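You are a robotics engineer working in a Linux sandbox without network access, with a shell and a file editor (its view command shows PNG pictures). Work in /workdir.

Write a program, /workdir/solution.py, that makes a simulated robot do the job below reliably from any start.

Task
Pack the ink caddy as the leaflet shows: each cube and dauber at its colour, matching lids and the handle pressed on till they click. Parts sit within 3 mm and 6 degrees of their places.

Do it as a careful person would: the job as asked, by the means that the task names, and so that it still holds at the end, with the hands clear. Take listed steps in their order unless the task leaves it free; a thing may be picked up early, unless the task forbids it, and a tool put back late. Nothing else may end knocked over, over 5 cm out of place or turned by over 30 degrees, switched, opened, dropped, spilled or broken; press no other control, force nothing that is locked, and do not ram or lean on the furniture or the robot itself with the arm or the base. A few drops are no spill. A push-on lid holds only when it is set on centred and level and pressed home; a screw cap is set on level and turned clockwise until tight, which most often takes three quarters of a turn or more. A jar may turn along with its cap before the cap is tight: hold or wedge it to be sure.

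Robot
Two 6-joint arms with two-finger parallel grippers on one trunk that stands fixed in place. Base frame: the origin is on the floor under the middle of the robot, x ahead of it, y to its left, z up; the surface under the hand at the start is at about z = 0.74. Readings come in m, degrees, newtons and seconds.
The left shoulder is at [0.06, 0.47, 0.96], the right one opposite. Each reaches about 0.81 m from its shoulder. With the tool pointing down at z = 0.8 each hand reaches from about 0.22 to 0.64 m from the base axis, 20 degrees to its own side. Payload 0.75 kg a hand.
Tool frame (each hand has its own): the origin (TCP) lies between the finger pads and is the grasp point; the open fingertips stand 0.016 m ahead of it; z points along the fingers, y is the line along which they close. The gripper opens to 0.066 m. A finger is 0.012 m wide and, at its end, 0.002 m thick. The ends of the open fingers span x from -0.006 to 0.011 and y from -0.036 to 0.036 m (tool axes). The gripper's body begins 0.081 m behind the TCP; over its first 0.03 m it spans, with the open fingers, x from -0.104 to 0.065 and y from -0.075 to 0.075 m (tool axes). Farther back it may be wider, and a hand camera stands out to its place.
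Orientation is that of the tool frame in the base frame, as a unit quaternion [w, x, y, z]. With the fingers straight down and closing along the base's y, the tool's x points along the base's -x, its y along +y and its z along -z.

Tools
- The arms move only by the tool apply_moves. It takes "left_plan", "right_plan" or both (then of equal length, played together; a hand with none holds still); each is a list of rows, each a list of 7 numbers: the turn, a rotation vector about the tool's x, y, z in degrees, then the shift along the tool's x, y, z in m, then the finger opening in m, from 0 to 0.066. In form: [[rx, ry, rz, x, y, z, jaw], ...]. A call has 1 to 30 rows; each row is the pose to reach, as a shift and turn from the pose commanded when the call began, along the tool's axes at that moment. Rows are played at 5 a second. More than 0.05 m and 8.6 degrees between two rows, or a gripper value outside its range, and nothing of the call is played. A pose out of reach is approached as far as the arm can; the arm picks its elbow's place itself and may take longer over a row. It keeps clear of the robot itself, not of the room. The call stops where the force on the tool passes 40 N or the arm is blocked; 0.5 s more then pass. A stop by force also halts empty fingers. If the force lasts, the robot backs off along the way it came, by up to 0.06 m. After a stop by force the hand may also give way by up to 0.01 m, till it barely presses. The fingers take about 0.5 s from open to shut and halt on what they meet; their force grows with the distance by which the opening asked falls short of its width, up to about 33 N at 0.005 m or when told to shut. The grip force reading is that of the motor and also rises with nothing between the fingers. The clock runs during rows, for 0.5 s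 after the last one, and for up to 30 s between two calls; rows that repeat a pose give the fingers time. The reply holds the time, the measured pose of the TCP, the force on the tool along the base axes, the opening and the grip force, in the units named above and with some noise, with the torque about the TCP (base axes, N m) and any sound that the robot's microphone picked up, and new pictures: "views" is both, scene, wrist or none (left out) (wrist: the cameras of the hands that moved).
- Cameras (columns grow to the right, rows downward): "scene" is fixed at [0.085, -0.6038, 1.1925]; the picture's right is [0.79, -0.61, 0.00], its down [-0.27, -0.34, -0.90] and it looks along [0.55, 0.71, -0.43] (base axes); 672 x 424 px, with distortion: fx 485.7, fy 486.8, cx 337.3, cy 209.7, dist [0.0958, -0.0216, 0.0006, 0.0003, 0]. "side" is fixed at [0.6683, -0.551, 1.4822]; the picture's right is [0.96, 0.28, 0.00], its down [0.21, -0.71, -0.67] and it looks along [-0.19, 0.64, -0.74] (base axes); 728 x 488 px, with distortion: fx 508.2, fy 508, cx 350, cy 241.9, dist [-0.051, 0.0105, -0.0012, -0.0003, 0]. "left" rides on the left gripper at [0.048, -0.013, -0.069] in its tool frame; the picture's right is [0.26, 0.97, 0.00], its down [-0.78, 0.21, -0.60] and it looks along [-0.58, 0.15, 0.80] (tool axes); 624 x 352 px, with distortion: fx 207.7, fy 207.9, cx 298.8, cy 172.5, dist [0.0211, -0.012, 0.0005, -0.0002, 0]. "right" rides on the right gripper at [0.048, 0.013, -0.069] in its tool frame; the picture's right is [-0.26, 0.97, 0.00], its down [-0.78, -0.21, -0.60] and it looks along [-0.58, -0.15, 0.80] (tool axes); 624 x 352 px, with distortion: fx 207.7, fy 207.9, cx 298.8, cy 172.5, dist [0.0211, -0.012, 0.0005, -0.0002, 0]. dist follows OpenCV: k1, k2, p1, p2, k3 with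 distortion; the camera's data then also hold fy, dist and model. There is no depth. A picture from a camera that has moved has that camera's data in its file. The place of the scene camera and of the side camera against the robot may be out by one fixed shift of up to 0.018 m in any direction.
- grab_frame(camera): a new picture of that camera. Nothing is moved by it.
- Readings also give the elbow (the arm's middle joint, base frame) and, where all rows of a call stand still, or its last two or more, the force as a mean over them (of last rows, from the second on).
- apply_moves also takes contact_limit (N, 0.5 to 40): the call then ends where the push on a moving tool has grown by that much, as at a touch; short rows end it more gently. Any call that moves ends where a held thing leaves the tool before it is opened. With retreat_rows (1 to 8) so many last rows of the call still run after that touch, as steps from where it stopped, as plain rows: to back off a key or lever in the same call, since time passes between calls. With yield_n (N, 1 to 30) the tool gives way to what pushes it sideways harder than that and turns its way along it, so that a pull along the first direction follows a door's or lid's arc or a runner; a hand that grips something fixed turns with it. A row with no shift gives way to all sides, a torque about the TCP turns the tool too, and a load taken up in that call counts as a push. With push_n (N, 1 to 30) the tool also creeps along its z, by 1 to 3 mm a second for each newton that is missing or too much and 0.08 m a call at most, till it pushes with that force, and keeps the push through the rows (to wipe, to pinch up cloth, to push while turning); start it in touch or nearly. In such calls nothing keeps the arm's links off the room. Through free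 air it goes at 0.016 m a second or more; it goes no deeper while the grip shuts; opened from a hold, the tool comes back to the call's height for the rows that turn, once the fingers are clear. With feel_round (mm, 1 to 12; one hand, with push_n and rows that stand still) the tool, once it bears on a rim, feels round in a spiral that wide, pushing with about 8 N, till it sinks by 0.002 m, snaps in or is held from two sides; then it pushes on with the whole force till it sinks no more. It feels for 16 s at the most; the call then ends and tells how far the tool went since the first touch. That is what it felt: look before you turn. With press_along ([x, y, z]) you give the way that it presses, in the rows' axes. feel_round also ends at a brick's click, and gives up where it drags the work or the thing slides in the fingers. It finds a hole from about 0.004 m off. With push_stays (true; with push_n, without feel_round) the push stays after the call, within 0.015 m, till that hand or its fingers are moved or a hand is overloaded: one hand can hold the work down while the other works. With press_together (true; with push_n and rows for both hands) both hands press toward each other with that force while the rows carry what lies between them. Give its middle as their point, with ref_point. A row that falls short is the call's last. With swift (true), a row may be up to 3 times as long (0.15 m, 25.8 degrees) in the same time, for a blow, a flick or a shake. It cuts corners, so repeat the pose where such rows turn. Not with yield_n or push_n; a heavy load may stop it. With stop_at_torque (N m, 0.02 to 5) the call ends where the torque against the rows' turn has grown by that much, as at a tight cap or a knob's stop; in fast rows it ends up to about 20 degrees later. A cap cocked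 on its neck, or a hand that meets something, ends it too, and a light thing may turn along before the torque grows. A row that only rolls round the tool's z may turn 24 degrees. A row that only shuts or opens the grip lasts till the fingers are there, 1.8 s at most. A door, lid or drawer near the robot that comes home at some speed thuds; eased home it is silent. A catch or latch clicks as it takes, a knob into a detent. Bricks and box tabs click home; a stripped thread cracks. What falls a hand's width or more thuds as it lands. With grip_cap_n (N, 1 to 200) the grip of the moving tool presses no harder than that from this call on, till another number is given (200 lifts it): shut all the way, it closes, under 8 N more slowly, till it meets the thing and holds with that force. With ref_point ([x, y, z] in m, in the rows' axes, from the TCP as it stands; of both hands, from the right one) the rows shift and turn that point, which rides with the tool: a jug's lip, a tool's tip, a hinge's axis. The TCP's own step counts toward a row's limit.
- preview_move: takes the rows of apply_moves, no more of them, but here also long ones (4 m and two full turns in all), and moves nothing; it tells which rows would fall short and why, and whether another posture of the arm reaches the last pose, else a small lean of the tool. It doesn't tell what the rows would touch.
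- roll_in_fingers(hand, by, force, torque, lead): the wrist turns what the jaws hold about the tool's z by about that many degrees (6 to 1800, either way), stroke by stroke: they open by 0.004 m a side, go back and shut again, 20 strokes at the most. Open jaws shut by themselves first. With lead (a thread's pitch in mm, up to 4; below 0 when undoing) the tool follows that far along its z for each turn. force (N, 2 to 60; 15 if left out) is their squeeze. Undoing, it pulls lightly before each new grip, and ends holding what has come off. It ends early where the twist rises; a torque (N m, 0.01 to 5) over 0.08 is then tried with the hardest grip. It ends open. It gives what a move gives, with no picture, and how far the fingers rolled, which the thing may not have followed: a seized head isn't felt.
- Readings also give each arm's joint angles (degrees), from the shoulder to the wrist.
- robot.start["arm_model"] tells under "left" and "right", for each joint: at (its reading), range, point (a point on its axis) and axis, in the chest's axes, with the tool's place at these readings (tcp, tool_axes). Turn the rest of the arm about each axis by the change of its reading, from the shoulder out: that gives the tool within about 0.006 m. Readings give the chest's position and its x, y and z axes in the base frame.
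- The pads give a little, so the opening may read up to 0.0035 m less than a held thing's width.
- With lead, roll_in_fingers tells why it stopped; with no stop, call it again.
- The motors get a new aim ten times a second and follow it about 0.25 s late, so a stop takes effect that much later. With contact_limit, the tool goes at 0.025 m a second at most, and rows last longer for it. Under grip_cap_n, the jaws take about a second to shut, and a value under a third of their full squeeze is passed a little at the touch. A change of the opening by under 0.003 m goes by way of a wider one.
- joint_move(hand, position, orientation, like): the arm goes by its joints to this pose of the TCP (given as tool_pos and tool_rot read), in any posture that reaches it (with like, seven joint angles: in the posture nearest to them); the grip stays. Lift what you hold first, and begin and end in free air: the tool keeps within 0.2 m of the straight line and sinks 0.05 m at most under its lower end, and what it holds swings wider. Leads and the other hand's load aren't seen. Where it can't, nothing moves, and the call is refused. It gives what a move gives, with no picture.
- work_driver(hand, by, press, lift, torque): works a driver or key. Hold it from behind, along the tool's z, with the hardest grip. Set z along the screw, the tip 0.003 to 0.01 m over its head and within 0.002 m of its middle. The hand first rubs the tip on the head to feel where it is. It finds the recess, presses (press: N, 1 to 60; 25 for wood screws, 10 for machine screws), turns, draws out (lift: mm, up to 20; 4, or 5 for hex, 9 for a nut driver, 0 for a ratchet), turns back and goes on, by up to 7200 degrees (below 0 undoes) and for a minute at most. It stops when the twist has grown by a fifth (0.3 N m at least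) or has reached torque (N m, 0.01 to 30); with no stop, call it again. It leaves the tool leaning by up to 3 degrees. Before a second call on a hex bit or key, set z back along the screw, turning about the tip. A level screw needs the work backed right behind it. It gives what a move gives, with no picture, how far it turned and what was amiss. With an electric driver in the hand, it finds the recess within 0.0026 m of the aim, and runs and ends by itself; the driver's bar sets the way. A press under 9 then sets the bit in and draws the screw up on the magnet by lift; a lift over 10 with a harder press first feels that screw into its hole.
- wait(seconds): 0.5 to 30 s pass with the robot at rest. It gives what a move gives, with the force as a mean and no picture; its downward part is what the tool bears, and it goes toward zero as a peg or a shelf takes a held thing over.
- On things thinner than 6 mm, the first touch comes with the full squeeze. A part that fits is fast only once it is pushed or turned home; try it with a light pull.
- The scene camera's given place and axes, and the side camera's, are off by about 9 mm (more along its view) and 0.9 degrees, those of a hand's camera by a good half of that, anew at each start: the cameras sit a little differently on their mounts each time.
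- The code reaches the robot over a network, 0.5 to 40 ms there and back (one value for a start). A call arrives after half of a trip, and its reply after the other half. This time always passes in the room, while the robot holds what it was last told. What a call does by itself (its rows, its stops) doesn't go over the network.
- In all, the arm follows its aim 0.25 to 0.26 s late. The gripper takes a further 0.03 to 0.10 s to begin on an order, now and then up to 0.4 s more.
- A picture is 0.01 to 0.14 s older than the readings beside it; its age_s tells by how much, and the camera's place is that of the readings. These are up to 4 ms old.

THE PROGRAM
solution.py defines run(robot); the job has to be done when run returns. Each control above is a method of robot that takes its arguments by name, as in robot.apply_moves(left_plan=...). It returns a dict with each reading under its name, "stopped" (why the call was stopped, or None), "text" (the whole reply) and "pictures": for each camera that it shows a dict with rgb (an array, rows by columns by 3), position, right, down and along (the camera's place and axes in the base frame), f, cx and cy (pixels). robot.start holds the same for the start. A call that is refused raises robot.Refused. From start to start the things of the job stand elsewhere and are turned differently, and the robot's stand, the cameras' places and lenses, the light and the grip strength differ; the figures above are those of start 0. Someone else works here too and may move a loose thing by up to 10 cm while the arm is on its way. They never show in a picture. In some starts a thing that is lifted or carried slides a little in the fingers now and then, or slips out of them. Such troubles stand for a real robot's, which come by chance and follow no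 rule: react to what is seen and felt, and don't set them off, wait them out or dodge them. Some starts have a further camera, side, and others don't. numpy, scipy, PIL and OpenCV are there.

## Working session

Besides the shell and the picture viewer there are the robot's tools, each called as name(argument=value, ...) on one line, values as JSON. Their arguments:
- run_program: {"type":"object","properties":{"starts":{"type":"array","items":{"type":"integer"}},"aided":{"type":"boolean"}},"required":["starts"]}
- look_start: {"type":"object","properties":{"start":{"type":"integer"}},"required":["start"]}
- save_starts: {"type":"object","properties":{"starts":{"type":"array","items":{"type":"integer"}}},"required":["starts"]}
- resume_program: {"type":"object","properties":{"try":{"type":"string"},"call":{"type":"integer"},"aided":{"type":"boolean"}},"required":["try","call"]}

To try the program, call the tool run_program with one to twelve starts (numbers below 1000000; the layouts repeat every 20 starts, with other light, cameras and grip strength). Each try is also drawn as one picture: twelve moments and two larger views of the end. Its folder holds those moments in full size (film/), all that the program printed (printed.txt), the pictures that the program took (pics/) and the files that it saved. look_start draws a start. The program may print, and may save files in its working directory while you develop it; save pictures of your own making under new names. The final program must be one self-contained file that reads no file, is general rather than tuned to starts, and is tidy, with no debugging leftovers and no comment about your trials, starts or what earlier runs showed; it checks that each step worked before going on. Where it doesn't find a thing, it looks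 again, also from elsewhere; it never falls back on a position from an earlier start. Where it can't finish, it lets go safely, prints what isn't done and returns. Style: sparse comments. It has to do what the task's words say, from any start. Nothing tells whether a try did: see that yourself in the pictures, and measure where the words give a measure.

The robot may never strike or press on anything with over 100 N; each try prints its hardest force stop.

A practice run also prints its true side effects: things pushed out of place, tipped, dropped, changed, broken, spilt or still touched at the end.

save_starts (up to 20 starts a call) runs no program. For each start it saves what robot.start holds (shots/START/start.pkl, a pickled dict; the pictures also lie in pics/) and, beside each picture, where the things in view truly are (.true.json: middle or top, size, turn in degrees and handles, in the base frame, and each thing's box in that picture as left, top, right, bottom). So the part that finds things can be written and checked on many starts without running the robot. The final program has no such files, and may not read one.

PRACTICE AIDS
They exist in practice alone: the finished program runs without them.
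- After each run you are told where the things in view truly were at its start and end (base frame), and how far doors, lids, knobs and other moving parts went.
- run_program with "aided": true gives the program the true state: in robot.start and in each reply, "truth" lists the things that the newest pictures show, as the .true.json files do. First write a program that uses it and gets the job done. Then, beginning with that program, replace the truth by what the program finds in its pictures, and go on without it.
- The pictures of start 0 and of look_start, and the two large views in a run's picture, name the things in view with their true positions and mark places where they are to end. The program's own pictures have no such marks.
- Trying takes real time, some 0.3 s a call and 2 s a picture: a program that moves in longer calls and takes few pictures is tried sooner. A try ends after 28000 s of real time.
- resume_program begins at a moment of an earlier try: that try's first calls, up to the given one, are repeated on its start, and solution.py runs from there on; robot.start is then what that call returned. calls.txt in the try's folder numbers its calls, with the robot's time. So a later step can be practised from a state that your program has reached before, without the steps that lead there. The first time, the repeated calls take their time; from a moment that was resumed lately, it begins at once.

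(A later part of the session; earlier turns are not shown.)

```bash
cd /workdir && cat src/c_caddy.py src/d_hand.py src/e_calibration.py
```

```text
# ---------------------------------------------------------------- the caddy

PITCH, DECK, SPINE, POCKET_FLOOR = 56 * MM, 20 * MM, 32 * MM, 14 * MM
SLOTS = [(column, row) for row in (1, -1) for column in (-1, 0, 1)]
CADDY_BOXES = [block(100, 82, 0, 20), block(98, 29, 20, 32)]


def pocket(slot, height=POCKET_FLOOR):
    return np.array([slot[0] * PITCH, slot[1] * 51 * MM, height])


def colour_bar(slot):
    return np.array([slot[0] * PITCH, slot[1] * 74.5 * MM, DECK])


def hole(slot, height=SPINE):
    return np.array([slot[0] * PITCH, slot[1] * 15 * MM, height])


def caddy_marks():
    rows = []
    for slot in SLOTS:
        rows += [square_edges(pocket(slot, DECK), 17.1 * MM, 17.1 * MM, DARK, 5), circle_edge(hole(slot), 11.3 * MM, DARK)]
        for s in (-1, 1):
            middle = colour_bar(slot) + s * 3.5 * MM * Y
            rows += [line_edge(middle - 13 * MM * X, middle + 13 * MM * X, -s * Y, DARK, 4),
                     edge_rows(colour_bar(slot) + s * 14.9 * MM * X, Y, -s * X, DARK)]
    for s in (-1, 1):
        rows += [square_edges(np.array([s * 87 * MM, 0, SPINE]), 5.25 * MM, 7.25 * MM, DARK, 2),
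                 line_edge((-0.09, s * 0.08, DECK), (0.09, s * 0.08, DECK), s * Y, DARK, 14)]
        rows += [line_edge((s * 0.098, t * 0.035, DECK), (s * 0.098, t * 0.075, DECK), s * X, DARK, 4) for t in (-1, 1)]
    return np.vstack(rows)


CADDY_MARKS = caddy_marks()


def caddy_edges(eye):
    behind = CADDY_BOXES[1].hides(CADDY_MARKS[:, :3], eye, 1.5 * MM)
    return CADDY_MARKS[~behind | (CADDY_MARKS[:, 2] > DECK + MM)]


def band_pass(image, valid):
    def blur(sigma):
        return cv2.GaussianBlur(image * valid, (0, 0), sigma) / (cv2.GaussianBlur(valid, (0, 0), sigma) + 1e-3)
    return np.tanh(3 * (blur(0.8) - blur(5))) * valid


def caddy_pattern(u, v):
    u, v = abs(u), abs(v)
    across = np.minimum(u, abs(u - PITCH))
    dark = (across < 0.017) & (abs(v - 0.051) < 0.017) | (np.hypot(across, v - 0.015) < 0.011)
    dark |= (across < 0.015) & (abs(v - 0.0745) < 0.0035)
    pattern = np.float32(np.where((u > 0.098) | (v > 0.08), -0.6, -1.0 * dark))
    return band_pass(pattern, np.ones_like(pattern))


def seek_caddy(view, last):
    """Finds the caddy anywhere in a view, turned by no more than a right angle from its last pose."""
    x, y = table_grid(3 * MM)
    pixels = view.project(np.stack([x, y, 0 * x + TABLE + 0.024], -1))
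    image = band_pass(np.log(sample(view.rgb.min(2), pixels) + 12), np.float32(view.usable(pixels)))
    guesses = match_pattern(image, 3 * MM, caddy_pattern, 46, deg(yaw_of(last)) + np.arange(-90, 90, 5))

    def best_fit(poses):
        fits = [fit_pose([view], caddy_edges, pose, spread(4, 15), (8, 6, 5, 4, 3, 2, 2)) for pose in poses]
        return max(fits, key=lambda fit: fit.count)
    # most of the pattern also fits one pocket further along
    pose = best_fit(guesses[:6]).pose
    return best_fit([pose @ shift(column * PITCH) for column in (0, -1, 1)])


def caddy_white(views, poses):
    """The caddy's white, from the spots that are not overexposed. The spine's side lies in a warm shade."""
    deck = [(u, v, 20) for u in (-88, -28, 28, 88) for v in (-72, -60, -45, 45, 60, 72)] + [(u, 0, 32) for u in (-72, -28, 28, 72)]
    lit, shaded = [], []
    for view, pose in zip(views, poses):
        side = [(u, 29 * np.sign(apply(inv(pose), view.pose[:3, 3])[1]), 26) for u in range(-75, 76, 30)]
        for colours, spots in ((lit, deck), (shaded, side)):
            spots = apply(pose, np.array(spots) * MM)
            colours += list(sample(view.rgb, view.project(spots))[view.shows(spots)])
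    colours = np.array(lit + [colour / (1.04, 1, 0.95) for colour in shaded])
    usable = colours[np.argsort(colours.max(1))[:max(6, (colours.max(1) < 245).sum())]]
    return np.median(usable / usable.mean(1, keepdims=True), 0) * np.median(np.mean(lit, 1))


def read_slots(views, caddy):
    """Which slot has which colour, from the bars and rings printed on the caddy."""
    ring = circle_edge(np.zeros(3), 10 * MM, DARK, 8)[:, :3]
    votes = np.zeros((6, 6))
    for view, (i, colour), (j, slot) in itertools.product(views, enumerate(HUES), enumerate(SLOTS)):
        marks = apply(caddy, np.r_[colour_bar(slot) + np.outer(np.linspace(-10, 10, 8) * MM, X), hole(slot) + ring])
        votes[i, j] += view.has("pale " + colour, view.project(marks)) @ view.shows(marks)
    return {colour: SLOTS[j] for colour, j in zip(HUES, linear_sum_assignment(-votes)[1])}


# ---------------------------------------------------------------- the mats and the leaflet

MAT = 9 * MM
LIGHT = unit([1, 0.5, 0])
RACK, SOCKETS = block(14, 116, 9, 21.3, 70), [block(13.8, 12.1, 9, 24.5, 67.8, y) for y in (-87, 87)]
RACK_HOLES = np.array([(70, y, 21.3) for y in range(-100, 101, 40)]) * MM
LEAFLET = Box(frame(ry(rad(28))) @ shift(0.01, 0, 0.149), (0.014, 0.215, 0.155))


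def top_edges(box, contrast, count):
    return square_edges(box.pose[:3, 3] + box.half * Z, *box.half[:2], contrast, count)


class Mat:
    """A felt mat with the wooden holders that are fixed on it."""

    def __init__(self, felt, holders, marks):
        self.felt, self.holders, self.pose = felt, holders, None
        self.marks = np.vstack([top_edges(felt, DARK, 25), *marks])

    def edges(self, eye):
        return self.marks


def both_mats():
    holes = [circle_edge(spot, 8.5 * MM, DARK, 10) for spot in RACK_HOLES]
    return {"left": Mat(block(91.3, 129.5, -20, 9), [RACK], [top_edges(RACK, LIGHT, 14), *holes]),
            "right": Mat(block(96.5, 130, -20, 9), SOCKETS, [top_edges(box, LIGHT, 5) for box in SOCKETS])}


def against_table(views, name, height):
    """A picture from above that is 1 where the views show this colour and -1 where they show the table."""
    x, y = table_grid(4 * MM)
    total, count = 0, 0.5
    for view in views:
        pixels = view.project(np.stack([x, y, 0 * x + TABLE + height], -1))
        table, free = view.has("table", pixels), view.usable(pixels)
        total, count = total + free * (view.has(name, pixels) * (1 - table) - table), count + free
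    return total / count


def seek_mat(views, hand):
    def pattern(u, v):
        outside = np.maximum(abs(u) - 0.094, abs(v) - 0.13)
        return -np.sign(outside) * (abs(outside) < 0.02)
    image = against_table(views, "felt", MAT) * (SIDE[hand] * table_grid(4 * MM)[1] > 0)
    return match_pattern(image, 4 * MM, pattern, 45, np.arange(-44, 45, 2))[0]


def seek_leaflet(views):
    def pattern(u, v):
        return np.where((u > 0) & (abs(v) < 0.21), 1, -1) * (abs(u) < 0.016) * (abs(v) < 0.226)
    return match_pattern(against_table(views, "paper", 0), 4 * MM, pattern, 60, np.arange(-30, 31, 1.5))[0]


# ---------------------------------------------------------------- the gripper

OPEN = 0.066
TIP = np.array([3.5, 0, 16]) * MM
WEDGE = np.array([[-1.5, 0, 16], [8.5, 0, 16], [8.5, 1.8, 16], [-1.5, 1.8, 16], [-27, 7.2, -55], [19, 7, -50],
                  [19.5, 26.5, -39], [-27, 25, -55]]) * MM
KNUCKLE = np.array([[22.5 + 7.6 * np.cos(a), y, -52.3 + 7.6 * np.sin(a)]
                    for a in rad(range(0, 360, 20)) for y in (6.8, 24.5)]) * MM
ROOT = np.array([[x, y, z] for x, z in ((23, -50), (23, -76), (-25, -58), (-10, -76)) for y in (6.8, 24.5)]) * MM


def on_finger(points, side, opening):
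    return (np.asarray(points) + Y * opening / 2) * [1, side, 1]


def shell(low, high, step):
    """Points on the sides and the front of a box, given in millimetres."""
    ticks = [np.linspace(a, b, int((b - a) / by) + 2) for a, b, by in zip(low, high, (step, step, 40))]
    points = np.stack(np.meshgrid(*ticks), -1).reshape(-1, 3)
    return points[((points == low) | (points == high))[:, :2].any(1) | (points[:, 2] == high[2])] * MM


RIBS = np.r_[WEDGE[:4], [WEDGE[2:4].mean(0)]], np.r_[WEDGE[4:], [WEDGE[6:].mean(0)]]
FINGER = np.vstack([*(RIBS[0] + share * (RIBS[1] - RIBS[0]) for share in np.linspace(0, 1, 9) ** 1.4), KNUCKLE[::5], ROOT])
# the finger rail, the bracket, the camera and the wrist, each with a margin
BODY = np.vstack([shell((-30, -79, -105), (30, 79, -72), 16), shell((-108, -31, -115), (-40, 31, -77), 16),
                  shell((38, -30, -90), (70, 30, -56), 16), shell((-36, -36, -235), (36, 36, -125), 40)])


def gripper(opening):
    return np.vstack([on_finger(FINGER, 1, opening), on_finger(FINGER, -1, opening), BODY])


def upward(tool):
    """The steepest way out between the fingers."""
    return unit(Z - tool[..., 2:3, 1] * tool[..., :3, 1])


def finger_edges(opening):
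    rows = []
    for side in (1, -1):
        far, near, outer, far_root, near_root = on_finger(np.r_[WEDGE[:3], [[-0.0234, 0.00615, -0.045],
                                                                           [0.01664, 0.0203, -0.025]]], side, opening)
        rows += [line_edge(far, far_root, [1, side, 0], DARK, 24), line_edge(outer, near_root, [-1, -side, 0], DARK, 14),
                 line_edge(far + MM * X, near - MM * X, -Z, DARK, 3)]
    return np.vstack(rows)


def paint(view, points, margin):
    """Takes the outline of points, given in the camera's frame, out of the usable picture."""
    corners = np.clip(view.pixels(points), -5000, 5000)
    hull = cv2.convexHull(corners.round().astype(np.int32))
    cv2.fillConvexPoly(view.free, hull, 0)
    cv2.polylines(view.free, [hull], True, 0, 2 * margin + 1)


def hide_fingers(view, mount):
    for side in (1, -1):
        for piece, margin in ((WEDGE, 2), (KNUCKLE, 4), (ROOT, 6)):
            paint(view, apply(inv(mount), on_finger(piece, side, view.opening)), margin)


def fit_fingers(view, hand):
    """The tool's pose in the camera's frame, from the outline of the empty fingers. It is sought with their inner edges levelled out."""
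    edges, nominal = finger_edges(view.opening), inv(nominal_mount(hand))
    view.pose, grey = np.eye(4), np.uint8(view.rgb.mean(2).clip(0, 255))
    levelled, best = copy(view), Fit(nominal)
    levelled.rgb = np.maximum(view.rgb, np.float32(1.6 * np.median(grey[grey <= cv2.threshold(grey, 0, 255, cv2.THRESH_OTSU)[0]])))
    for step in sorted(itertools.product(np.arange(-12, 13, 6) * MM, repeat=3), key=norm):
        fit = fit_pose([levelled], lambda eye: edges, nominal @ shift(*step), spread(0.6, 5), (16, 12, 8, 5, 3, 2, 2), prior=nominal)
        best = max(best, fit, key=lambda f: f.share)
        if best.share > 0.88:
            break
    return fit_pose([view], lambda eye: edges, best.pose, spread(0.6, 5), (2, 2, 2), prior=nominal)


# ---------------------------------------------------------------- calibration

def whitening(fit, floor):
    covariance = np.linalg.inv(fit.information + np.diag(spread(10, 50) ** -2.0)) + np.diag(floor ** 2)
    return np.linalg.cholesky(np.linalg.inv(covariance)).T


class Calibration:
    """Joint offsets, hand shifts and camera mounts of both arms, from sightings of the fingers, the caddy and the mats."""

    def __init__(self):
        self.errors = {hand: np.zeros(15) for hand in SIDE}
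        self.mounts = {hand: nominal_mount(hand) for hand in SIDE}
        self.fingers, self.whites, self.sightings, self.places = {}, {}, [], {}

    def tool(self, hand, q):
        return forward(hand, q + self.errors[hand][:6]) @ shift(*self.errors[hand][6:9])

    def joints(self, hand, T):
        return wrap(inverse(hand, T @ shift(*-self.errors[hand][6:9])) - self.errors[hand][:6])

    def place(self, view):
        view.tool = self.tool(view.hand, view.q)
        view.pose, view.white = view.tool @ self.mounts[view.hand], self.whites.get(view.hand)

    def add_fingers(self, hand, fit):
        self.fingers[hand] = fit.pose, whitening(fit, spread(0.15, 0.2))
        self.mounts[hand] = inv(fit.pose)

    def add_sighting(self, mark, view, fit):
        """Notes the sight of a thing that lies flat on the table, and has not moved since it was seen under this mark."""
        self.places.setdefault(mark, np.r_[fit.pose[:2, 3], yaw_of(fit.pose)])
        self.sightings.append((whitening(fit, spread(0.15, 0.5)), view.hand, view.q, inv(view.pose) @ fit.pose, mark))

    def pose_of(self, mark):
        return flat(*self.places[mark])

    def miss(self, hand, q, seen, mark):
        return twist_of(inv(self.tool(hand, q) @ self.mounts[hand] @ seen) @ self.pose_of(mark))

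    def agrees(self, mark):
        """Whether the sightings under a mark fit together, without a far shift of a hand."""
        misses = [self.miss(*sighting)[3:] for _, *sighting in self.sightings if sighting[-1] == mark]
        return norm([*misses, *(error[6:9] for error in self.errors.values())], axis=1).max() < 0.012

    def forget(self, mark):
        self.sightings = [sighting for sighting in self.sightings if sighting[-1] != mark]
        self.solve()

    def solve(self):
        def take(x):
            self.errors, self.places = dict(zip(SIDE, x[:30].reshape(2, 15))), dict(zip(self.places, x[30:].reshape(-1, 3)))
            self.mounts = {hand: twist(self.errors[hand][9:]) @ inv(self.fingers[hand][0]) for hand in SIDE}

        def misses(x):
            take(x)
            rows = [weight @ self.miss(*sighting) for weight, *sighting in self.sightings]
            for hand, error in self.errors.items():
                rows += [error[:6] / rad([1.5, 0.8, 0.8, 3, 2, 3]), error[6:9] / (3 * MM), self.fingers[hand][1] @ error[9:]]
            return np.concatenate(rows)

        start = np.concatenate([*self.errors.values(), *self.places.values()])
        take(least_squares(misses, start, loss="soft_l1", f_scale=2, x_scale=0.01, ftol=1e-3).x)
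```

```bash
cd /workdir && cat src/f_parts.py
```

```text
# ---------------------------------------------------------------- the parts

def chroma(rgb):
    rgb = np.asarray(rgb, float)
    return rgb - rgb.mean(-1, keepdims=True)


PALETTE = {"red": (190, 45, 55), "orange": (220, 120, 45), "yellow": (220, 190, 45),
           "green": (70, 145, 65), "blue": (55, 120, 200), "purple": (120, 65, 170)}
TINT = {colour: unit(chroma(rgb)) for colour, rgb in PALETTE.items()}
WOOD, WALNUT = unit(chroma((200, 160, 115))), unit((-0.2, -0.7, -0.7))
FACES = np.array([X, Y, -X, -Y])


def stack_edges(eye, levels, contrast, corner=0.0):
    """Outline of a convex stack of squares, each given by its half width and height in millimetres."""
    half, z = np.array(levels).T * MM
    sides = [(FACES @ eye - half[i]) * (z[i + 1] - z[i]) + (eye[2] - z[i]) * (half[i] - half[i + 1]) > 0
             for i in range(len(z) - 1)]
    front = np.array([np.full(4, eye[2] < z[0]), *sides, np.full(4, eye[2] > z[-1])])
    rows = []
    for k, i in itertools.product(range(4), range(len(z))):
        out, along = FACES[k], FACES[(k + 1) % 4]
        if front[i, k] != front[i + 1, k]:
            middle, end = out * half[i] + z[i] * Z, along * (half[i] - corner)
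            rows.append(line_edge(middle - end, middle + end, unit(z.mean() * Z - middle), contrast, 7))
        if i and front[i, k] != front[i, (k + 1) % 4]:
            a, b = [(out + along) * (half[j] - corner) + z[j] * Z for j in (i - 1, i)]
            aside = unit(np.cross(Z, eye - a))
            aside *= np.sign(aside @ a)
            rows.append(line_edge(a + aside * corner, b + aside * corner, -aside, contrast, int(1 + (b - a)[2] / 0.0045)))
    return np.vstack(rows)


def box_edges(eye, box, contrast, counts):
    """Outline of an upright box, with so many samples on its edges along x, y and z."""
    centre, half, axes = box.pose[:3, 3], box.half, np.eye(3)
    rows = [np.zeros((0, 12))]
    for k, s, t in itertools.product(range(3), (1, -1), (1, -1)):
        i, j = (k + 1) % 3, (k + 2) % 3
        if counts[k] and (s * (eye - centre)[i] > half[i]) != (t * (eye - centre)[j] > half[j]):
            out, end = s * half[i] * axes[i] + t * half[j] * axes[j], half[k] * axes[k]
            rows.append(line_edge(centre + out - end, centre + out + end, -unit(out), contrast, counts[k]))
    return np.vstack(rows)


def rod_edges(eye, radius, heights, contrast):
    toward, swing = np.arctan2(eye[1], eye[0]), np.arccos(min(radius / np.hypot(*eye[:2]), 1))
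    outs = [np.array([np.cos(a), np.sin(a), 0]) for a in (toward - swing, toward + swing)]
    return np.vstack([edge_rows(out * radius + np.outer(heights, Z), Z, -out, contrast) for out in outs])


def arc_edges(eye, radius, height, inward, contrast, angles=(-50, -25, 0, 25, 50)):
    a = np.arctan2(eye[1], eye[0]) + rad(angles)
    out = np.c_[np.cos(a), np.sin(a), 0 * a]
    return edge_rows(out * radius + height * Z, np.cross(Z, out), inward, contrast)


def dome_edges(eye, radius, bottom, top, contrast):
    size = np.array([radius, radius, top - bottom])
    sight = (eye - bottom * Z) / size
    way, distance = unit(sight), norm(sight)
    across, a = unit(np.cross(way, Z)), rad(np.arange(0, 181, 18))[:, None]
    ball = way / distance + np.sqrt(max(1 - distance ** -2, 0)) * (np.cos(a) * across + np.sin(a) * np.cross(across, way))
    points, normals = ball * size + bottom * Z, unit(ball / size)
    return edge_rows(points, unit(np.cross(normals, eye - points)), -normals, contrast)


def face_spots(half, height, ticks):
    """Points and normals on the four sides of a square prism, given in millimetres."""
    return np.array([[*(out * half + np.cross(Z, out) * tick + height * Z) * MM, *out] for out in FACES for tick in ticks])


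def plate_spots(height, up, ticks):
    return np.array([[x * MM, y * MM, height * MM, 0, 0, up] for x in ticks for y in ticks])


def ring_spots(radius, height, rise=0):
    out = -circle_edge(np.zeros(3), 1, DARK, 8)[:, 6:9]
    return np.c_[(out * radius + height * Z) * MM, out * np.cos(rad(rise)) + Z * np.sin(rad(rise))]


def tilted(tilts, headings, spins):
    return np.array([rz(rad(h)) @ ry(rad(t)) @ rz(rad(s)) for t in tilts for h in headings for s in spins])


SPINS, COMPASS, PITCHES = range(0, 90, 15), range(0, 360, 15), np.arange(-180, 180, 7.5)


class Grasp:
    """The fingertips at x, z (millimetres) of a piece of a part, with the tool pitched from that piece's axis."""

    def __init__(self, pitch, x, z, width, piece=np.eye(4), least_tilt=0):
        self.pitch, self.width, self.piece, self.least_tilt = pitch, width, piece, least_tilt
        self.tool = piece @ pointing((x * np.sign(pitch) * MM, 0, z * MM), 0, pitch) @ shift(*-TIP)

    def centred(self, hold):
        """The pads centre the piece and turn it square to them."""
        held = hold @ self.piece
        z = unit(held[:3, 2] * [1, 0, 1])
        return frame(np.c_[np.cross(Y, z), Y, z], held[:3, 3] * [1, 0, 1]) @ inv(self.piece)


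class Part:
    """A thing to pack. Its frame has z up from the middle of its foot.

    pinch: where the fingertips go, by the tool's pitch; pitches: those with which it can be set in
    depth: how far it sinks into its place; marking: where else the caddy bears its colour
    presses: the forces to try until it clicks
    skin: spots on its surface, by their colour
    attitudes: how it may lie, in groups; mishaps: how else, once it has been handled
    """

    sides, round, clicks, presses, pitches, looseness, tile = 4, False, False, [], (-10, 38), 1, 1000

    def __init__(self, colour=None):
        self.colour, self.shade, self.tint = colour, colour, TINT.get(colour)
        self.pose = self.place = self.marking = None
        self.lost, self.packed, self.handled, self.moves = True, False, False, 0
        self.spins = frame(rz(np.arange(self.sides) * 2 * np.pi / self.sides))
        self.crust = np.vstack([box.crust(6 * MM) for box in self.boxes])
        x, z = (np.interp(abs(PITCHES), list(self.pinch), values) for values in zip(*self.pinch.values()))
        self.grasps = [Grasp(*spot, self.width) for spot in zip(PITCHES, x, z)]

    def __str__(self):
        return " ".join(filter(None, (self.colour, type(self).__name__.lower())))

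    @property
    def middle(self):
        return apply(self.pose, self.height / 2 * Z)

    def bright_edges(self, eye):
        """The edges that no shadow can imitate."""
        return self.edges(eye)

    def fit(self, views, pose, pivot, sigma, screens=()):
        """Fits the part's pose, which may shift and turn about the pivot's axes by some sigma."""
        inside = inv(pivot) @ pose

        def placed(model):
            return lambda eye: edges_at(inside, model(apply(inv(inside), eye)))
        rough = fit_pose(views, placed(self.bright_edges), pivot, 2 * sigma, (6, 4, 3, 2), screens)
        fine = fit_pose(views, placed(self.edges), rough.pose, sigma, (2, 2), screens, pivot)
        return Fit(fine.pose @ inside, np.sqrt(rough.share * fine.share), fine.count, hidden=fine.hidden)

    def fit_held(self, view, tool, hold):
        """How the part sits between the fingertips, in which it may have slid and turned."""
        best, lead = Fit(hold), -np.inf
        for sunk, angle in itertools.product((0, 3.5, -3.5, 7, -7, 10.5, -10.5), (0, 12, -12, 26, -26)):
            start = shift(*TIP - sunk * MM * unit(tool[2, :3] * [1, 0, 1])) @ frame(ry(rad(angle))) @ shift(*-TIP) @ hold
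            odds = abs(sunk) / 120 + abs(angle) / 200
            if 1 - odds > lead:
                fit = self.fit([view], tool @ start, tool @ shift(*TIP), spread([1.5, 6, 1.5], [2.5, 0.7, 2.5]))
                if fit.share - odds > lead:
                    best, lead = Fit(inv(tool) @ fit.pose, fit.share), fit.share - odds
        return best

    def aside(self, caddy, tool):
        """How far beside its place it hovers, to show against the caddy's white."""
        return 12 * MM * tool[:3, 0]

    def solids(self, pose):
        return [box.placed(pose) for box in self.boxes]

    def like(self, pose, other):
        """Of the poses that look the same as this one, the nearest to the other."""
        R = pose[:3, :3].T @ other[:3, :3]
        spin = np.arctan2(R[1, 0] - R[0, 1], R[0, 0] + R[1, 1])
        return pose @ frame(rz(spin if self.round else spin - wrap(spin, 2 * np.pi / self.sides)))

    def rests(self, spot):
        """Poses in which the part can be put down at a spot, upright or on its side."""
        turns = np.r_[tilted([0], [0], range(0, 360 // self.sides, 30)), tilted([90], range(0, 360, 30), [90])]
        middles = spot - np.outer(apply(frame(turns), self.hull - self.height / 2 * Z)[..., 2].min(1), Z)
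        return frame(turns, middles - turns[..., 2] * self.height / 2)


class Cube(Part):
    width, height, depth = 33 * MM, 20 * MM, 6 * MM
    pinch = {0: (0, 7.8), 45: (0, 11), 135: (0, 11), 180: (0, 5)}
    boxes = [block(16.5, 16.5, 0, 13.2), block(14, 14, 13.2, 19.7)]
    hull = np.vstack([box.corners for box in boxes])
    painted = tinged = boxes[1]
    skin = {None: np.r_[plate_spots(19.7, 1, (-9, 0, 9)), face_spots(14, 15.5, (-7, 7))],
            "black": np.r_[face_spots(16.5, 9.5, (-11, 0, 11)), plate_spots(0, -1, (-10, 0, 10))]}
    attitudes = [tilted([0], [0], SPINS), tilted([20], range(0, 360, 30), SPINS), tilted([90], COMPASS, [0])]
    mishaps = [tilted([45], range(0, 360, 30), SPINS), tilted([180], [0], SPINS)]

    def bright_edges(self, eye):
        pad = stack_edges(eye, [(14.05, 13.2), (14.05, 16.4), (12.1, 19.7)], self.tint)
        return pad[~block(16, 16, 0, 12.5).hides(pad[:, :3], eye)]

    def edges(self, eye):
        body = stack_edges(eye, [(16.4, 0), (16.5, 13.2)], DARK)
        return np.vstack([body[~block(14, 14, 13.2, 17).hides(body[:, :3], eye, 1.5 * MM)], self.bright_edges(eye)])

    def way_in(self, corner):
        """One corner dips into the pocket and slides to its walls; then the cube is levelled."""
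        def tipped(along, up, tilt):
            pivot = corner * self.width / 2
            return frame(turn(np.cross(Z, corner) * rad(tilt)), pivot + (corner * along + Z * up) * MM) @ shift(*-pivot)
        return [(tipped(-2, 10, 5), 0 * Z), (tipped(-2, 3, 5), -5 * Z), (tipped(1.5, 3, 5), 0.5 * corner - 5 * Z),
                (tipped(1, 0, 0), 0.5 * corner - 6 * Z), (shift(), -8 * Z)]


class Lid(Part):
    width, height, depth, clicks, presses = 33.3 * MM, 10.6 * MM, 5.3 * MM, True, [15]
    pinch = {0: (0, 2.4), 45: (0, 5.8), 135: (0, 5.8), 180: (0, 8.2)}
    boxes = [block(16.4, 16.4, 0, 10.6)]
    hull = boxes[0].corners
    painted = tinged = boxes[0]
    skin = {None: np.r_[plate_spots(10.6, 1, (-12.5, 12.5)), ring_spots(13.5, 10.6, 90), face_spots(16.4, 5, (-10, 0, 10)),
                        plate_spots(0, -1, (-11, 11)), ring_spots(6, 0, -90)],
            "label": ring_spots(7.5, 10.6, 90)}
    attitudes = [tilted([0], [0], SPINS), tilted([18], range(0, 360, 30), SPINS), tilted([180], [0], SPINS)]
    mishaps = [tilted([45], range(0, 360, 30), SPINS), tilted([90], COMPASS, [0]), tilted([155], range(0, 360, 30), SPINS)]

    def __init__(self, colour):
        super().__init__(colour)
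        self.shade = "pale " + colour

    def edges(self, eye):
        outline = stack_edges(eye, [(16.4, 0), (16.4, 10.6)], self.tint, 2.3 * MM)
        if eye[2] < self.height + 0.15 * norm(eye):
            return outline
        return np.vstack([outline, circle_edge(self.height * Z, 10 * MM, unit(-self.tint - 0.7 * DARK))])

    def way_in(self, corner):
        return [(shift(z=8 * MM), 0 * Z), (shift(z=-MM), -3 * Z), (shift(z=-MM), -10 * Z)]


class Dauber(Part):
    width, height, depth, sides, round = 16 * MM, 48 * MM, 12 * MM, 24, True
    pinch = {0: (0, 30), 30: (0.5, 30), 45: (1.5, 30), 90: (5, 26), 135: (1.5, 20), 180: (0, 18)}
    boxes = [block(7.3, 7.3, 0, 47)]
    hull = np.r_[ring_spots(7.8, 0), ring_spots(7.8, 42), ring_spots(3, 48)][:, :3]
    painted, tinged = block(7, 7, 29, 47), boxes[0]
    skin = {None: np.r_[plate_spots(48, 1, [0]), ring_spots(4.5, 46, 55), ring_spots(7.6, 41, 10), ring_spots(7.8, 32.5)],
            "wood": np.vstack([ring_spots(7.8, height) for height in (3, 10, 17, 24)])}
    attitudes = [tilted([0], [0], [0]), tilted([90], COMPASS, [0]), tilted([66], COMPASS, [0])]
    mishaps = [tilted([45], range(0, 360, 30), [0]), tilted([115], COMPASS, [0])]

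    def edges(self, eye):
        endwise = abs(unit(eye - self.height / 2 * Z)[2])
        paint, wood = unit(self.tint - 0.6 * WOOD), unit(WOOD + 0.5 * endwise * DARK)
        body = np.linspace(3, 26, 1 + int(8 * np.sqrt(1 - endwise ** 2))) * MM
        return np.vstack([rod_edges(eye, 7.7 * MM, body, wood), rod_edges(eye, 7.8 * MM, [32 * MM], self.tint),
                          dome_edges(eye, 7.7 * MM, 41 * MM, 48 * MM, self.tint), arc_edges(eye, 7.8 * MM, 29 * MM, Z, paint),
                          arc_edges(eye, 7.5 * MM * np.sign(eye[2]), 0.5 * MM, Z, wood)])

    def aside(self, caddy, tool):
        return (-24 if self.place[0, 3] > 0 else 24) * MM * caddy[:3, 0]

    def way_in(self, corner):
        return [(shift(z=16 * MM), 0 * Z), (shift(z=7 * MM), 0 * Z), (shift(), -3 * Z)]


class Handle(Part):
    width, height, depth, sides, clicks, presses, pitches = 16 * MM, 91 * MM, 12 * MM, 2, True, [14, 18, 22], (-16, 23)
    pinch = {0: (0, 77), 30: (0, 79)}
    boxes = [block(91.5, 7.5, 72, 90.5), block(4.7, 6.8, 0, 72, 87), block(4.7, 6.8, 0, 72, -87)]
    hull = np.vstack([box.corners for box in boxes])
    painted = tinged = boxes[0]
    looseness, tile = np.array([0.3, 0.3, 0.3, 1.2, 1.2, 1]), 15
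    skin = {None: np.array([[x * MM, y * 7.5 * MM, (90.5 if y == 0 else 81) * MM, 0, y, y == 0] for x in range(-84, 85, 14) for y in (-1, 0, 1)]
                           + [[x * MM, y * 6.8 * MM, z * MM, 0, y, 0] for x in (-87, 87) for y in (-1, 1) for z in (25, 40, 55)])}
    attitudes, mishaps = [tilted([0], [0], range(0, 180, 4)), tilted([90], range(0, 360, 4), [90])], []

    def __init__(self):
        super().__init__()
        self.shade = "walnut"
        # lying flat, it is taken by a leg and stood up
        leg = flat(87 * MM, 0, np.pi / 2, 0)
        self.grasps += [Grasp(way * pitch, (pitch - 20) / 20, 36, 10.4 * MM, leg, 45) for way in (1, -1) for pitch in (45, 52, 60, 75, 90, 105)]

    def edges(self, eye):
        rows = []
        for box, counts in zip(self.boxes, [(24, 8, 4), (0, 0, 14), (0, 0, 14)]):
            edges = box_edges(eye, box, WALNUT, counts)
            for other in self.boxes:
                if other is not box:
                    edges = edges[~other.hides(edges[:, :3], eye, 1.5 * MM)]
            rows.append(edges)
        return np.vstack(rows)

    def aside(self, caddy, tool):
        return np.zeros(3)

    def way_in(self, corner):
        return [(shift(z=16 * MM), 0 * Z), (shift(z=10 * MM), -4 * Z), (shift(z=6 * MM), -10 * Z), (shift(), -10 * Z)]
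```

```bash
cd /workdir && cat src/g_arm.py src/h_scene.py
```

```text
# ---------------------------------------------------------------- arm control

class Setback(Exception):
    """A step did not work; the robot withdraws and tries again."""


class CaddyLost(Setback):
    """The caddy has to be sought again."""


STIFFNESS = np.array([155, 265, 260, 70, 40, 10])


def parking(hand):
    return pointing((0.33, 0.4 * SIDE[hand], 0.98))


def lead(q, sense):
    """How far past these angles the joints are told to go, against weight and friction, when moving in this sense."""
    lower = np.sin(q[1] + q[2])
    weight = -np.array([0, 1.17 * np.sin(q[1] + BEND) + 0.78 * lower, 0.41 * lower, 0, 0, 0])
    return rad(weight + sense * np.array([0.14, 0.38 - 0.56 * weight[1], 0.42, 0.18, 0.2, 0.15]))


def eased(count):
    s = np.arange(1, count + 1) / count
    return s * s * (3 - 2 * s)


def between(A, B, share):
    return frame(A[:3, :3] @ turn(share * turn_of(A[:3, :3].T @ B[:3, :3])), A[:3, 3] + share * (B - A)[:3, 3])


def arc(hand, start, end):
    """A path on which the joints turn evenly."""
    poses = [forward(hand, start + share * (end - start)) for share in np.linspace(0, 1, 9)]
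    distance, angle = np.max([apart(A, B) for A, B in zip(poses, poses[1:])], 0)
    return [start + share * (end - start) for share in eased(int(12 * max(distance / 0.032, angle / 7)) + 2)]


def stepped(hand, start, end):
    """The way between two commands, in steps that a row can make."""
    distance, angle = apart(forward(hand, start), forward(hand, end))
    return np.linspace(start, end, int(max(distance / 0.046, angle / 8)) + 2)[1:]


class Arm:
    """One arm, driven in calibrated coordinates. Its soft joints are told to go past their aims."""

    def __init__(self, robot, hand, calibration):
        self.robot, self.hand, self.calibration = robot, hand, calibration
        self.jaw, self.clicks = OPEN, 0
        self.load = self.hold = self.grasp = None
        self.read(robot.start)
        self.synchronise()

    def read(self, reply):
        self.q = joints_read(self.hand, reply)
        self.reply, self.opening = reply, reply[f"{self.hand}_width"]
        self.listen(reply)

    def listen(self, reply):
        self.clicks += str(reply.get("heard")).count("snap") - str(reply.get("heard")).count("pop")

    def synchronise(self):
        """Makes the commanded pose known, which all rows refer to."""
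        self.command = self.q + lead(self.q, 0)
        T = forward(self.hand, self.command)
        x, y, z, w = Rotation.from_matrix(T[:3, :3]).as_quat()
        try:
            self.read(self.robot.joint_move(hand=self.hand, position=T[:3, 3].tolist(), orientation=[w, x, y, z],
                                            like=list(self.reply[f"{self.hand}_joint angles"])))
        except self.robot.Refused:
            self.command = self.q
        self.aim, self.sense, self.bias, self.force = self.q, np.zeros(6), np.zeros(6), np.zeros(3)

    @property
    def pose(self):
        return self.calibration.tool(self.hand, self.q)

    @property
    def target(self):
        return self.calibration.tool(self.hand, self.aim)

    @property
    def parked(self):
        return apart(self.pose, parking(self.hand))[0] < 0.05

    def joints_for(self, T):
        return self.calibration.joints(self.hand, T)

    def outline(self):
        """Points on the gripper and its load, in the tool's frame."""
        load = [apply(self.hold, self.load.hull)] if self.load else []
        return np.vstack([gripper(max(self.jaw, self.opening)), *load])

    def send(self, commands):
        back = inv(forward(self.hand, self.command))
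        steps = [twist_of(back @ forward(self.hand, command)) for command in commands]
        rows = np.array([[*deg(step[:3]), *step[3:], self.jaw] for step in steps]).tolist()
        self.read(self.robot.apply_moves(**{f"{self.hand}_plan": rows}, views="none"))
        self.command, stopped = commands[-1], self.reply["stopped"]
        if stopped:
            self.synchronise()
        if self.load and self.opening < 0.5 * self.grasp.width:
            self.load.pose, self.load = flat(*self.pose[:2, 3], yaw_of(self.pose @ self.hold)), None
            raise Setback("it has slipped out of the fingers")
        if stopped:
            raise Setback(f"the {self.hand} arm was stopped: {stopped}")

    def give(self, q, force):
        """The joints' deflection when the fingertips push with this force."""
        T, J = forward(self.hand, q), jacobian(self.hand, q)
        push = T[:3, :3].T @ force
        return J.T @ np.r_[np.cross(TIP, push), push] / STIFFNESS

    def play(self, path, forces=None):
        """Follows a path of joint angles, in free air or pushing with these forces."""
        commands, last = [], self.aim
        for k, q in enumerate(path):
            going = abs(q - last) > rad(0.05)
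            self.sense, last = np.where(going, np.sign(q - last), self.sense), np.where(going, q, last)
            commands.append(q + lead(q, self.sense) + self.bias + (0 if forces is None else self.give(q, forces[k])))
        rows = [row for a, b in zip([self.command, *commands], [*commands, commands[-1]]) for row in stepped(self.hand, a, b)]
        for k in range(0, len(rows), 30):
            self.send(rows[k:k + 30])
        self.aim, self.force = path[-1], np.zeros(3) if forces is None else forces[-1]
        if forces is None:
            if apart(self.pose, self.target)[0] > 0.02:
                self.synchronise()
                raise Setback(f"the {self.hand} arm was held up")
            self.bias, self.aim = np.clip(self.bias + 0.6 * (self.aim - self.q), *rad([-1.5, 1.5])), self.q

    def line(self, A, B, step=0.02):
        """A straight path, with rows of at most this length."""
        distance, angle = apart(A, B)
        return [self.joints_for(between(A, B, share)) for share in eased(int(1.5 * max(distance / step, angle / 5)) + 1)]

    def slide(self, T, step=0.02):
        self.play(self.line(self.target, T, step))

    def settle(self, T):
        for _ in range(4):
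            self.slide(T, 0.01)
            if norm((self.pose - T)[:2, 3]) < 0.6 * MM:
                break

    def work(self, stages, step=2 * MM):
        """Moves the tool slowly, in touch with something, through stages that each give a pose and a force."""
        path, forces = [], []
        for (A, a), (B, b) in zip([(self.target, self.force), *stages], stages):
            distance, angle = apart(A, B)
            count = int(max(distance / step, angle / 1.5, norm(b - a) / 5)) + 1
            shares = np.minimum(np.arange(1, count + 2) / count, 1)
            path += [self.joints_for(between(A, B, s)) for s in shares]
            forces += [a + s * (b - a) for s in shares]
        self.play(path, forces)

    def relax(self, force=0 * Z):
        """Takes the push off, or down to this force, without pulling back."""
        self.aim, self.sense = self.q, np.zeros(6)
        self.play([self.q] * 2, [force] * 2)

    def grip(self, opening):
        self.jaw = opening
        self.send([self.command] * 2)

    def picture(self):
        reply = self.robot.grab_frame(camera=self.hand)
        self.listen(reply)
        return View(reply["pictures"][self.hand], self.hand, self.q, self.opening)

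    def look(self):
        view = self.picture()
        self.calibration.place(view)
        hide_fingers(view, self.calibration.mounts[self.hand])
        return view


# ---------------------------------------------------------------- what is where

JITTER = np.r_[np.zeros((1, 6)), np.random.default_rng(0).normal(size=(120, 6))]
HALO = unit(np.array([way for way in itertools.product((-1, -0.4, 0.4, 1), repeat=3) if max(map(abs, way)) == 1]))
HALO /= abs(HALO).max(1, keepdims=True)
WORKTOP, STAND = Box(shift(0.5, 0, TABLE - 0.05), (0.6, 0.9, 0.05)), Box(shift(0, 0, 0.8), (0.168, 0.7, 0.035))
WAYS = rz(rad(range(0, 360, 45)))[:, :2, 0]
FOUND, SURE = 0.3, 0.45


def top_of(boxes, points, grow=0.0):
    """Height of the highest of these upright boxes at each point, or of the table."""
    height = np.full(points.shape[:-1], TABLE)
    for box in boxes:
        inside = abs((points - box.pose[:3, 3]) @ box.pose[:3, :2]) < box.half[:2] + grow
        height = np.maximum(height, (inside[..., 0] & inside[..., 1]) * (box.pose[2, 3] + box.half[2]))
    return height


def better(*finds):
    return max(finds, key=lambda find: find[1])


class Scene:
    """Where everything was last seen."""

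    def __init__(self):
        self.mats, self.handle = both_mats(), Handle()
        self.cubes, self.lids, self.daubers = ([kind(colour) for colour in HUES] for kind in (Cube, Lid, Dauber))
        self.steps = [self.cubes, self.lids, self.daubers, [self.handle]]
        self.parts = sum(self.steps, [])
        self.caddy = self.leaflet = None

    def floors(self):
        return [mat.felt.placed(mat.pose) for mat in self.mats.values() if mat.pose is not None]

    def holders(self):
        holders = [box.placed(mat.pose) for mat in self.mats.values() if mat.pose is not None for box in mat.holders]
        return holders + [box.placed(self.caddy) for box in CADDY_BOXES if self.caddy is not None]

    def things(self, but=None, lost_too=False):
        parts = [part for part in self.parts if part is not but and part.pose is not None and (lost_too or not part.lost)]
        return [box for part in parts for box in part.solids(part.pose)]

    def obstacles(self, but=None):
        leaflet = [] if self.leaflet is None else [LEAFLET.placed(self.leaflet)]
        return [STAND, *leaflet, *self.holders(), *self.things(but, lost_too=True)]

    def assign(self, slots):
        self.handle.place, self.handle.marking = shift(z=DECK), CADDY_BOXES[0]
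        for cube, lid, dauber in zip(self.cubes, self.lids, self.daubers):
            slot = slots[cube.colour]
            cube.place, lid.place = shift(*pocket(slot)), shift(*pocket(slot, POCKET_FLOOR + 14.4 * MM))
            dauber.place = shift(*hole(slot, DECK))
            cube.marking = lid.marking = dauber.marking = block(17, 38, 20, 39, 56 * slot[0], 41 * slot[1])

    def put_caddy(self, pose):
        self.caddy = flat(*pose[:2, 3], yaw_of(pose))
        for part in self.parts:
            if part.packed:
                part.pose = self.caddy @ part.place

    def note_packed(self, part):
        part.pose, part.lost, part.packed = self.caddy @ part.place, False, True

    def follow_caddy(self, view, screens=()):
        """The caddy's pose as this view has it."""
        screens = [*self.screens(None, self.caddy), *screens]
        best = Fit(None)
        for step in [(0, 0), *(5 * MM * WAYS), *(11 * MM * WAYS)]:
            fit = fit_pose([view], caddy_edges, self.caddy @ shift(*step), spread(1.5, 4), (8, 6, 4, 3, 2, 2), screens)
            best = max(best, fit, key=lambda fit: fit.share * (fit.count > 20))
            if best.share > 0.62:
                break
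        if best.share < 0.52:
            raise CaddyLost("the caddy is not where it was")
        self.put_caddy(best.pose)
        return best.pose

    def likeness(self, part, poses, views):
        """How well the colours in the views agree with the part at each pose, from 0 to 1, and how much of it is in view."""
        halo = apply(part.painted.pose, HALO * (part.painted.half + 3.5 * MM))
        groups = [(spots[:, :3], spots[:, 3:], shade or part.shade) for shade, spots in part.skin.items()]
        score, shown = 1, []
        for spots, normals, shade in groups + [(halo, None, part.shade)]:
            points = apply(poses, spots)
            bare = 1 if normals is None else points[..., 2] > top_of(self.holders(), points, -2 * MM) - MM
            agreed = weights = seen = np.zeros(len(poses))
            for view in views:
                pixels = view.project(points)
                free = view.usable(pixels)
                if not free.any():
                    continue
                eye = (view.pose[:3, 3] - poses[:, None, :3, 3]) @ poses[:, :3, :3]
                value = view.has(shade, pixels)
                if normals is None:
                    excused = part.marking.placed(self.caddy).hides(2 * points - view.pose[:3, 3], view.pose[:3, 3])
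                    value, facing = np.maximum(1 - value, 0.85 * excused), ~part.tinged.hides(2 * spots - eye, eye, 2.5 * MM)
                else:
                    facing = np.maximum((unit(eye - spots) * normals) @ np.ones(3) - 0.15, 0)
                weight, nearness = facing * bare * free, (0.15 / norm(eye[:, 0], axis=1)) ** 2
                seen = np.maximum(seen, weight.sum(1) / (facing.sum(1) + 1e-6))
                agreed, weights = agreed + nearness * (weight * value).sum(1), weights + nearness * weight.sum(1)
            score = score * ((agreed + 0.1) / (weights + 0.2)) ** (2 if normals is None else 1 if shade == part.shade else 0.5)
            shown.append(seen)
        return score, shown[0]

    def resting(self, part, turns, view, pixel):
        """Poses with these turns in which the part rests on something and its paint shows at the pixel."""
        centre, levels = part.painted.pose[:3, 3], TABLE + np.array([[0], [MAT], [DECK], [SPINE]])
        hull = apply(frame(turns), part.hull - centre)
        lowest = hull[np.arange(len(turns)), hull[..., 2].argmin(1)]
        middles = view.on_plane(pixel, levels - lowest[:, 2])
        caddy = [box.placed(self.caddy) for box in CADDY_BOXES]
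        floor, top = top_of(self.floors(), middles + lowest, -8 * MM), top_of(self.floors() + caddy, middles + lowest, 11 * MM)
        return frame(turns, middles - turns @ centre)[(floor < levels + 2 * MM) & (top > levels - 2 * MM)]

    def unrest(self, part, poses):
        """How far the part would be from resting at each pose: sunk into something, or unsupported on one side."""
        points = apply(poses, part.crust)
        aside = (points - apply(poses, [part.height / 2 * Z]))[..., :2] @ WAYS.T > -4 * MM
        upright = poses[:, 2, 2, None] > 0.99
        clear = np.min([box.distance(points) for box in [WORKTOP, *self.floors()]], 0)
        for box in self.holders():
            clear = np.minimum(clear, np.where(upright, abs(box.distance(points)), box.distance(points)))
        for box in self.things(part):
            if box.distance(poses[:, :3, 3]).min() < 0.05:
                clear = np.minimum(clear, box.distance(points))
        least = clear.min(1)
        return np.where(aside, clear[..., None], 1).min(1).max(1) - least + np.maximum(abs(least) - 2.5 * MM, 0)

    def possible(self, part, poses):
        """No part is inside another or behind the leaflet, only an upright one can be inside a holder, and most lie the right way up."""
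        core, page = apply(poses, np.outer([0.15, 0.5, 0.85], part.height * Z)), LEAFLET.placed(self.leaflet)
        free = (poses[:, 2, 2] > 0.9) | (np.min([box.distance(core) for box in self.holders()], (0, 2)) > MM)
        free &= ~page.hides(core[:, 1] - 6 * MM * X, core[:, 1] - 0.3 * self.leaflet[:3, 0])
        for box in self.things(part):
            free &= box.distance(core[:, 1]) > -MM
        usual = np.where(poses[:, 2, 2] > (-0.5 if part.round else 0.5), 1, 0.5)
        return free * usual * (0.5 + 0.5 / (1 + (self.unrest(part, poses) / (3 * MM)) ** 4))

    def merit(self, part, poses, views):
        likeness, shown = self.likeness(part, poses, views)
        looks, merit = likeness * np.minimum(shown / 0.8, 1), np.zeros(len(poses))
        best = np.argsort(-looks)[:20]
        merit[best] = looks[best] * self.possible(part, poses[best])
        return merit

    def screens(self, part, pose):
        """The boxes that may hide some of a thing."""
        boxes = self.things(part) + self.holders() if part else self.things(lost_too=True)
        return [box for box in boxes if box.distance(pose[:3, 3]) < (0.08 if part else 0.15)]

    def refit(self, part, guess, views):
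        """Fits a guessed pose to the colours and then to the edges; a level part stays level. Gives the pose and how good it is."""
        pose, level, centre = guess, not 0.04 < abs(guess[2, 2]) < 0.999, part.painted.pose[:3, 3]
        for scale in (1, 0.4):
            steps = JITTER * scale * spread([0, 0, 6], [3.5, 3.5, 0]) * part.looseness
            turns = rz(steps[:, 2]) @ pose[:3, :3]
            poses = frame(turns, apply(pose, centre) + steps[:, 3:] - turns @ centre)
            pose = poses[(self.likeness(part, poses, views)[0] - 0.01 * norm(JITTER, axis=1)).argmax()]
        sigma = spread([0.5, 0.5, 8], [3, 3, 1.5]) if level else spread(15, [3, 3, 2.5])
        fits = [part.fit(views, start, shift(*apply(start, centre)), sigma, self.screens(part, start)) for start in (guess, pose)]
        merits = self.merit(part, np.array([fit.pose for fit in fits]), views)
        return better(*[(part.like(fit.pose, guess), min(2 * merit, np.sqrt(merit), 1.5 * (1 - fit.hidden) ** 2) * fit.share * (1 if level else 0.9))
                        for fit, merit in zip(fits, merits)])

    def seats(self, part):
        """Poses in which a holder would keep the part, or in which it may be stuck."""
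        stand = [self.mats["right"].pose @ frame(rz(np.pi / 2), SOCKETS[0].pose[0, 3] * X + MAT * Z)] * (part is self.handle)
        rack = [self.mats["left"].pose @ shift(*spot[:2], MAT) for spot in RACK_HOLES] * part.round
        askew = self.caddy @ part.place @ frame(tilted([15], range(0, 360, 45), [0]), part.depth / 2 * Z)
        return [*stand, *rack, self.caddy @ part.place, *(askew if part.handled else [])]

    def shown(self, part, pose, view):
        return self.likeness(part, pose[None], [view])[1][0] > 0.5

    def find(self, part, views, around=(0, 0, 0), within=np.inf):
        """Searches the views for the part, or only so near to a spot. Gives the best pose and how good it is."""
        patches, twins = [], [box for twin in self.parts if twin is not part and twin.colour == part.colour and not twin.lost
                              for box in twin.solids(twin.pose)]
        for view, shade in itertools.product(views, {part.colour or part.shade, part.shade}):
            for pixel, area in view.patches(shade, part.tile):
                spot, eye = view.on_plane(pixel, TABLE + 0.02), view.pose[:3, 3]
                size = np.sqrt(area) * norm(spot - eye) / view.focal[0] / part.width
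                printed = LEAFLET.placed(self.leaflet).hides(view.on_plane(pixel, TABLE + 0.06), eye)
                taken = any(box.hides(view.on_plane(pixel, TABLE), eye) for box in twins)
                if 0.3 < size < 3 and norm(spot - eye) < 0.45 and norm((spot - around)[:2]) < within and not (printed or taken):
                    patches.append((view, pixel))
        best, groups = (None, 0), [[] for _ in part.attitudes + part.mishaps * part.handled]
        groups[0] += [seat for seat in self.seats(part) if norm((seat[:3, 3] - around)[:2]) < within]
        for guesses, turns in zip(groups, part.attitudes + part.mishaps):
            for view, pixel in patches:
                poses = self.resting(part, turns, view, pixel)
                if len(poses):
                    guesses += list(poses[np.argsort(-self.merit(part, poses, [view]))[:3]])
            scores = self.merit(part, np.array(guesses), views) if guesses else []
            for score, guess in sorted(zip(scores, guesses), key=lambda pair: -pair[0])[:3]:
                if score > max(0.4 * best[1], 0.03):
                    close = sorted(views, key=lambda view: norm((view.pose - guess)[:3, 3]) - self.shown(part, guess, view))
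                    best = better(best, self.refit(part, guess, close[:3]))
        return best

    def trace(self, part, guess, views, within):
        """The part's pose, at or within a distance of a guess, and how good it is."""
        pose, score = self.refit(part, guess, views)
        if score < 0.8:
            other, rival = self.find(part, views, guess[:3, 3], within)
            if rival > 1.1 * score:
                return part.like(other, guess), rival
        return pose, score

    def update(self, view, focus):
        """Follows a part and the loose parts around it."""
        spot = focus.middle
        pose, score = self.trace(focus, focus.pose, [view], 0.14)
        focus.pose, focus.lost = (pose, False) if score > FOUND else (focus.pose, True)
        for part in self.parts:
            distance = 0.1 if part.lost else norm(part.middle - spot)
            if not (part is focus or part.packed) and distance < 0.18:
                near = distance < 0.09 and self.shown(part, part.pose, view)
                pose, score = self.trace(part, part.pose, [view], 0.05) if near else self.find(part, [view], spot, 0.08)
                if score > SURE:
                    part.pose, part.lost = pose, False

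    def seated(self, part, view, caddy):
        """Whether the view, which has the caddy at this pose, shows the part in its place; None where that is hidden or glares."""
        goal, eye, spots = caddy @ part.place, view.pose[:3, 3], part.skin[None]
        screens, points = self.screens(part, goal), apply(goal, spots[:, :3])
        facing = np.maximum((unit(eye - points) * (spots[:, 3:] @ goal[:3, :3].T)).sum(1) - 0.15, 0)
        hidden = np.any([box.hides(points, eye, np.clip(box.distance(points).min() / 4 - MM, -MM, 4 * MM)) for box in screens], 0)
        agreed, glare = view.has(part.shade, view.project(points)), sample(view.rgb, view.project(points)).max(1) > 242
        weights = facing * view.shows(points) * ~hidden * np.maximum(agreed, ~glare)
        fit = part.fit([view], goal, goal, spread(2.5, 2), screens)
        distance, angle = apart(goal, part.like(fit.pose, goal))
        if weights.sum() <= 0.5 * facing.sum():
            return None
        return bool(fit.share * np.average(agreed, weights=weights) > 0.34 and distance < 3 * MM and angle < 4)
```

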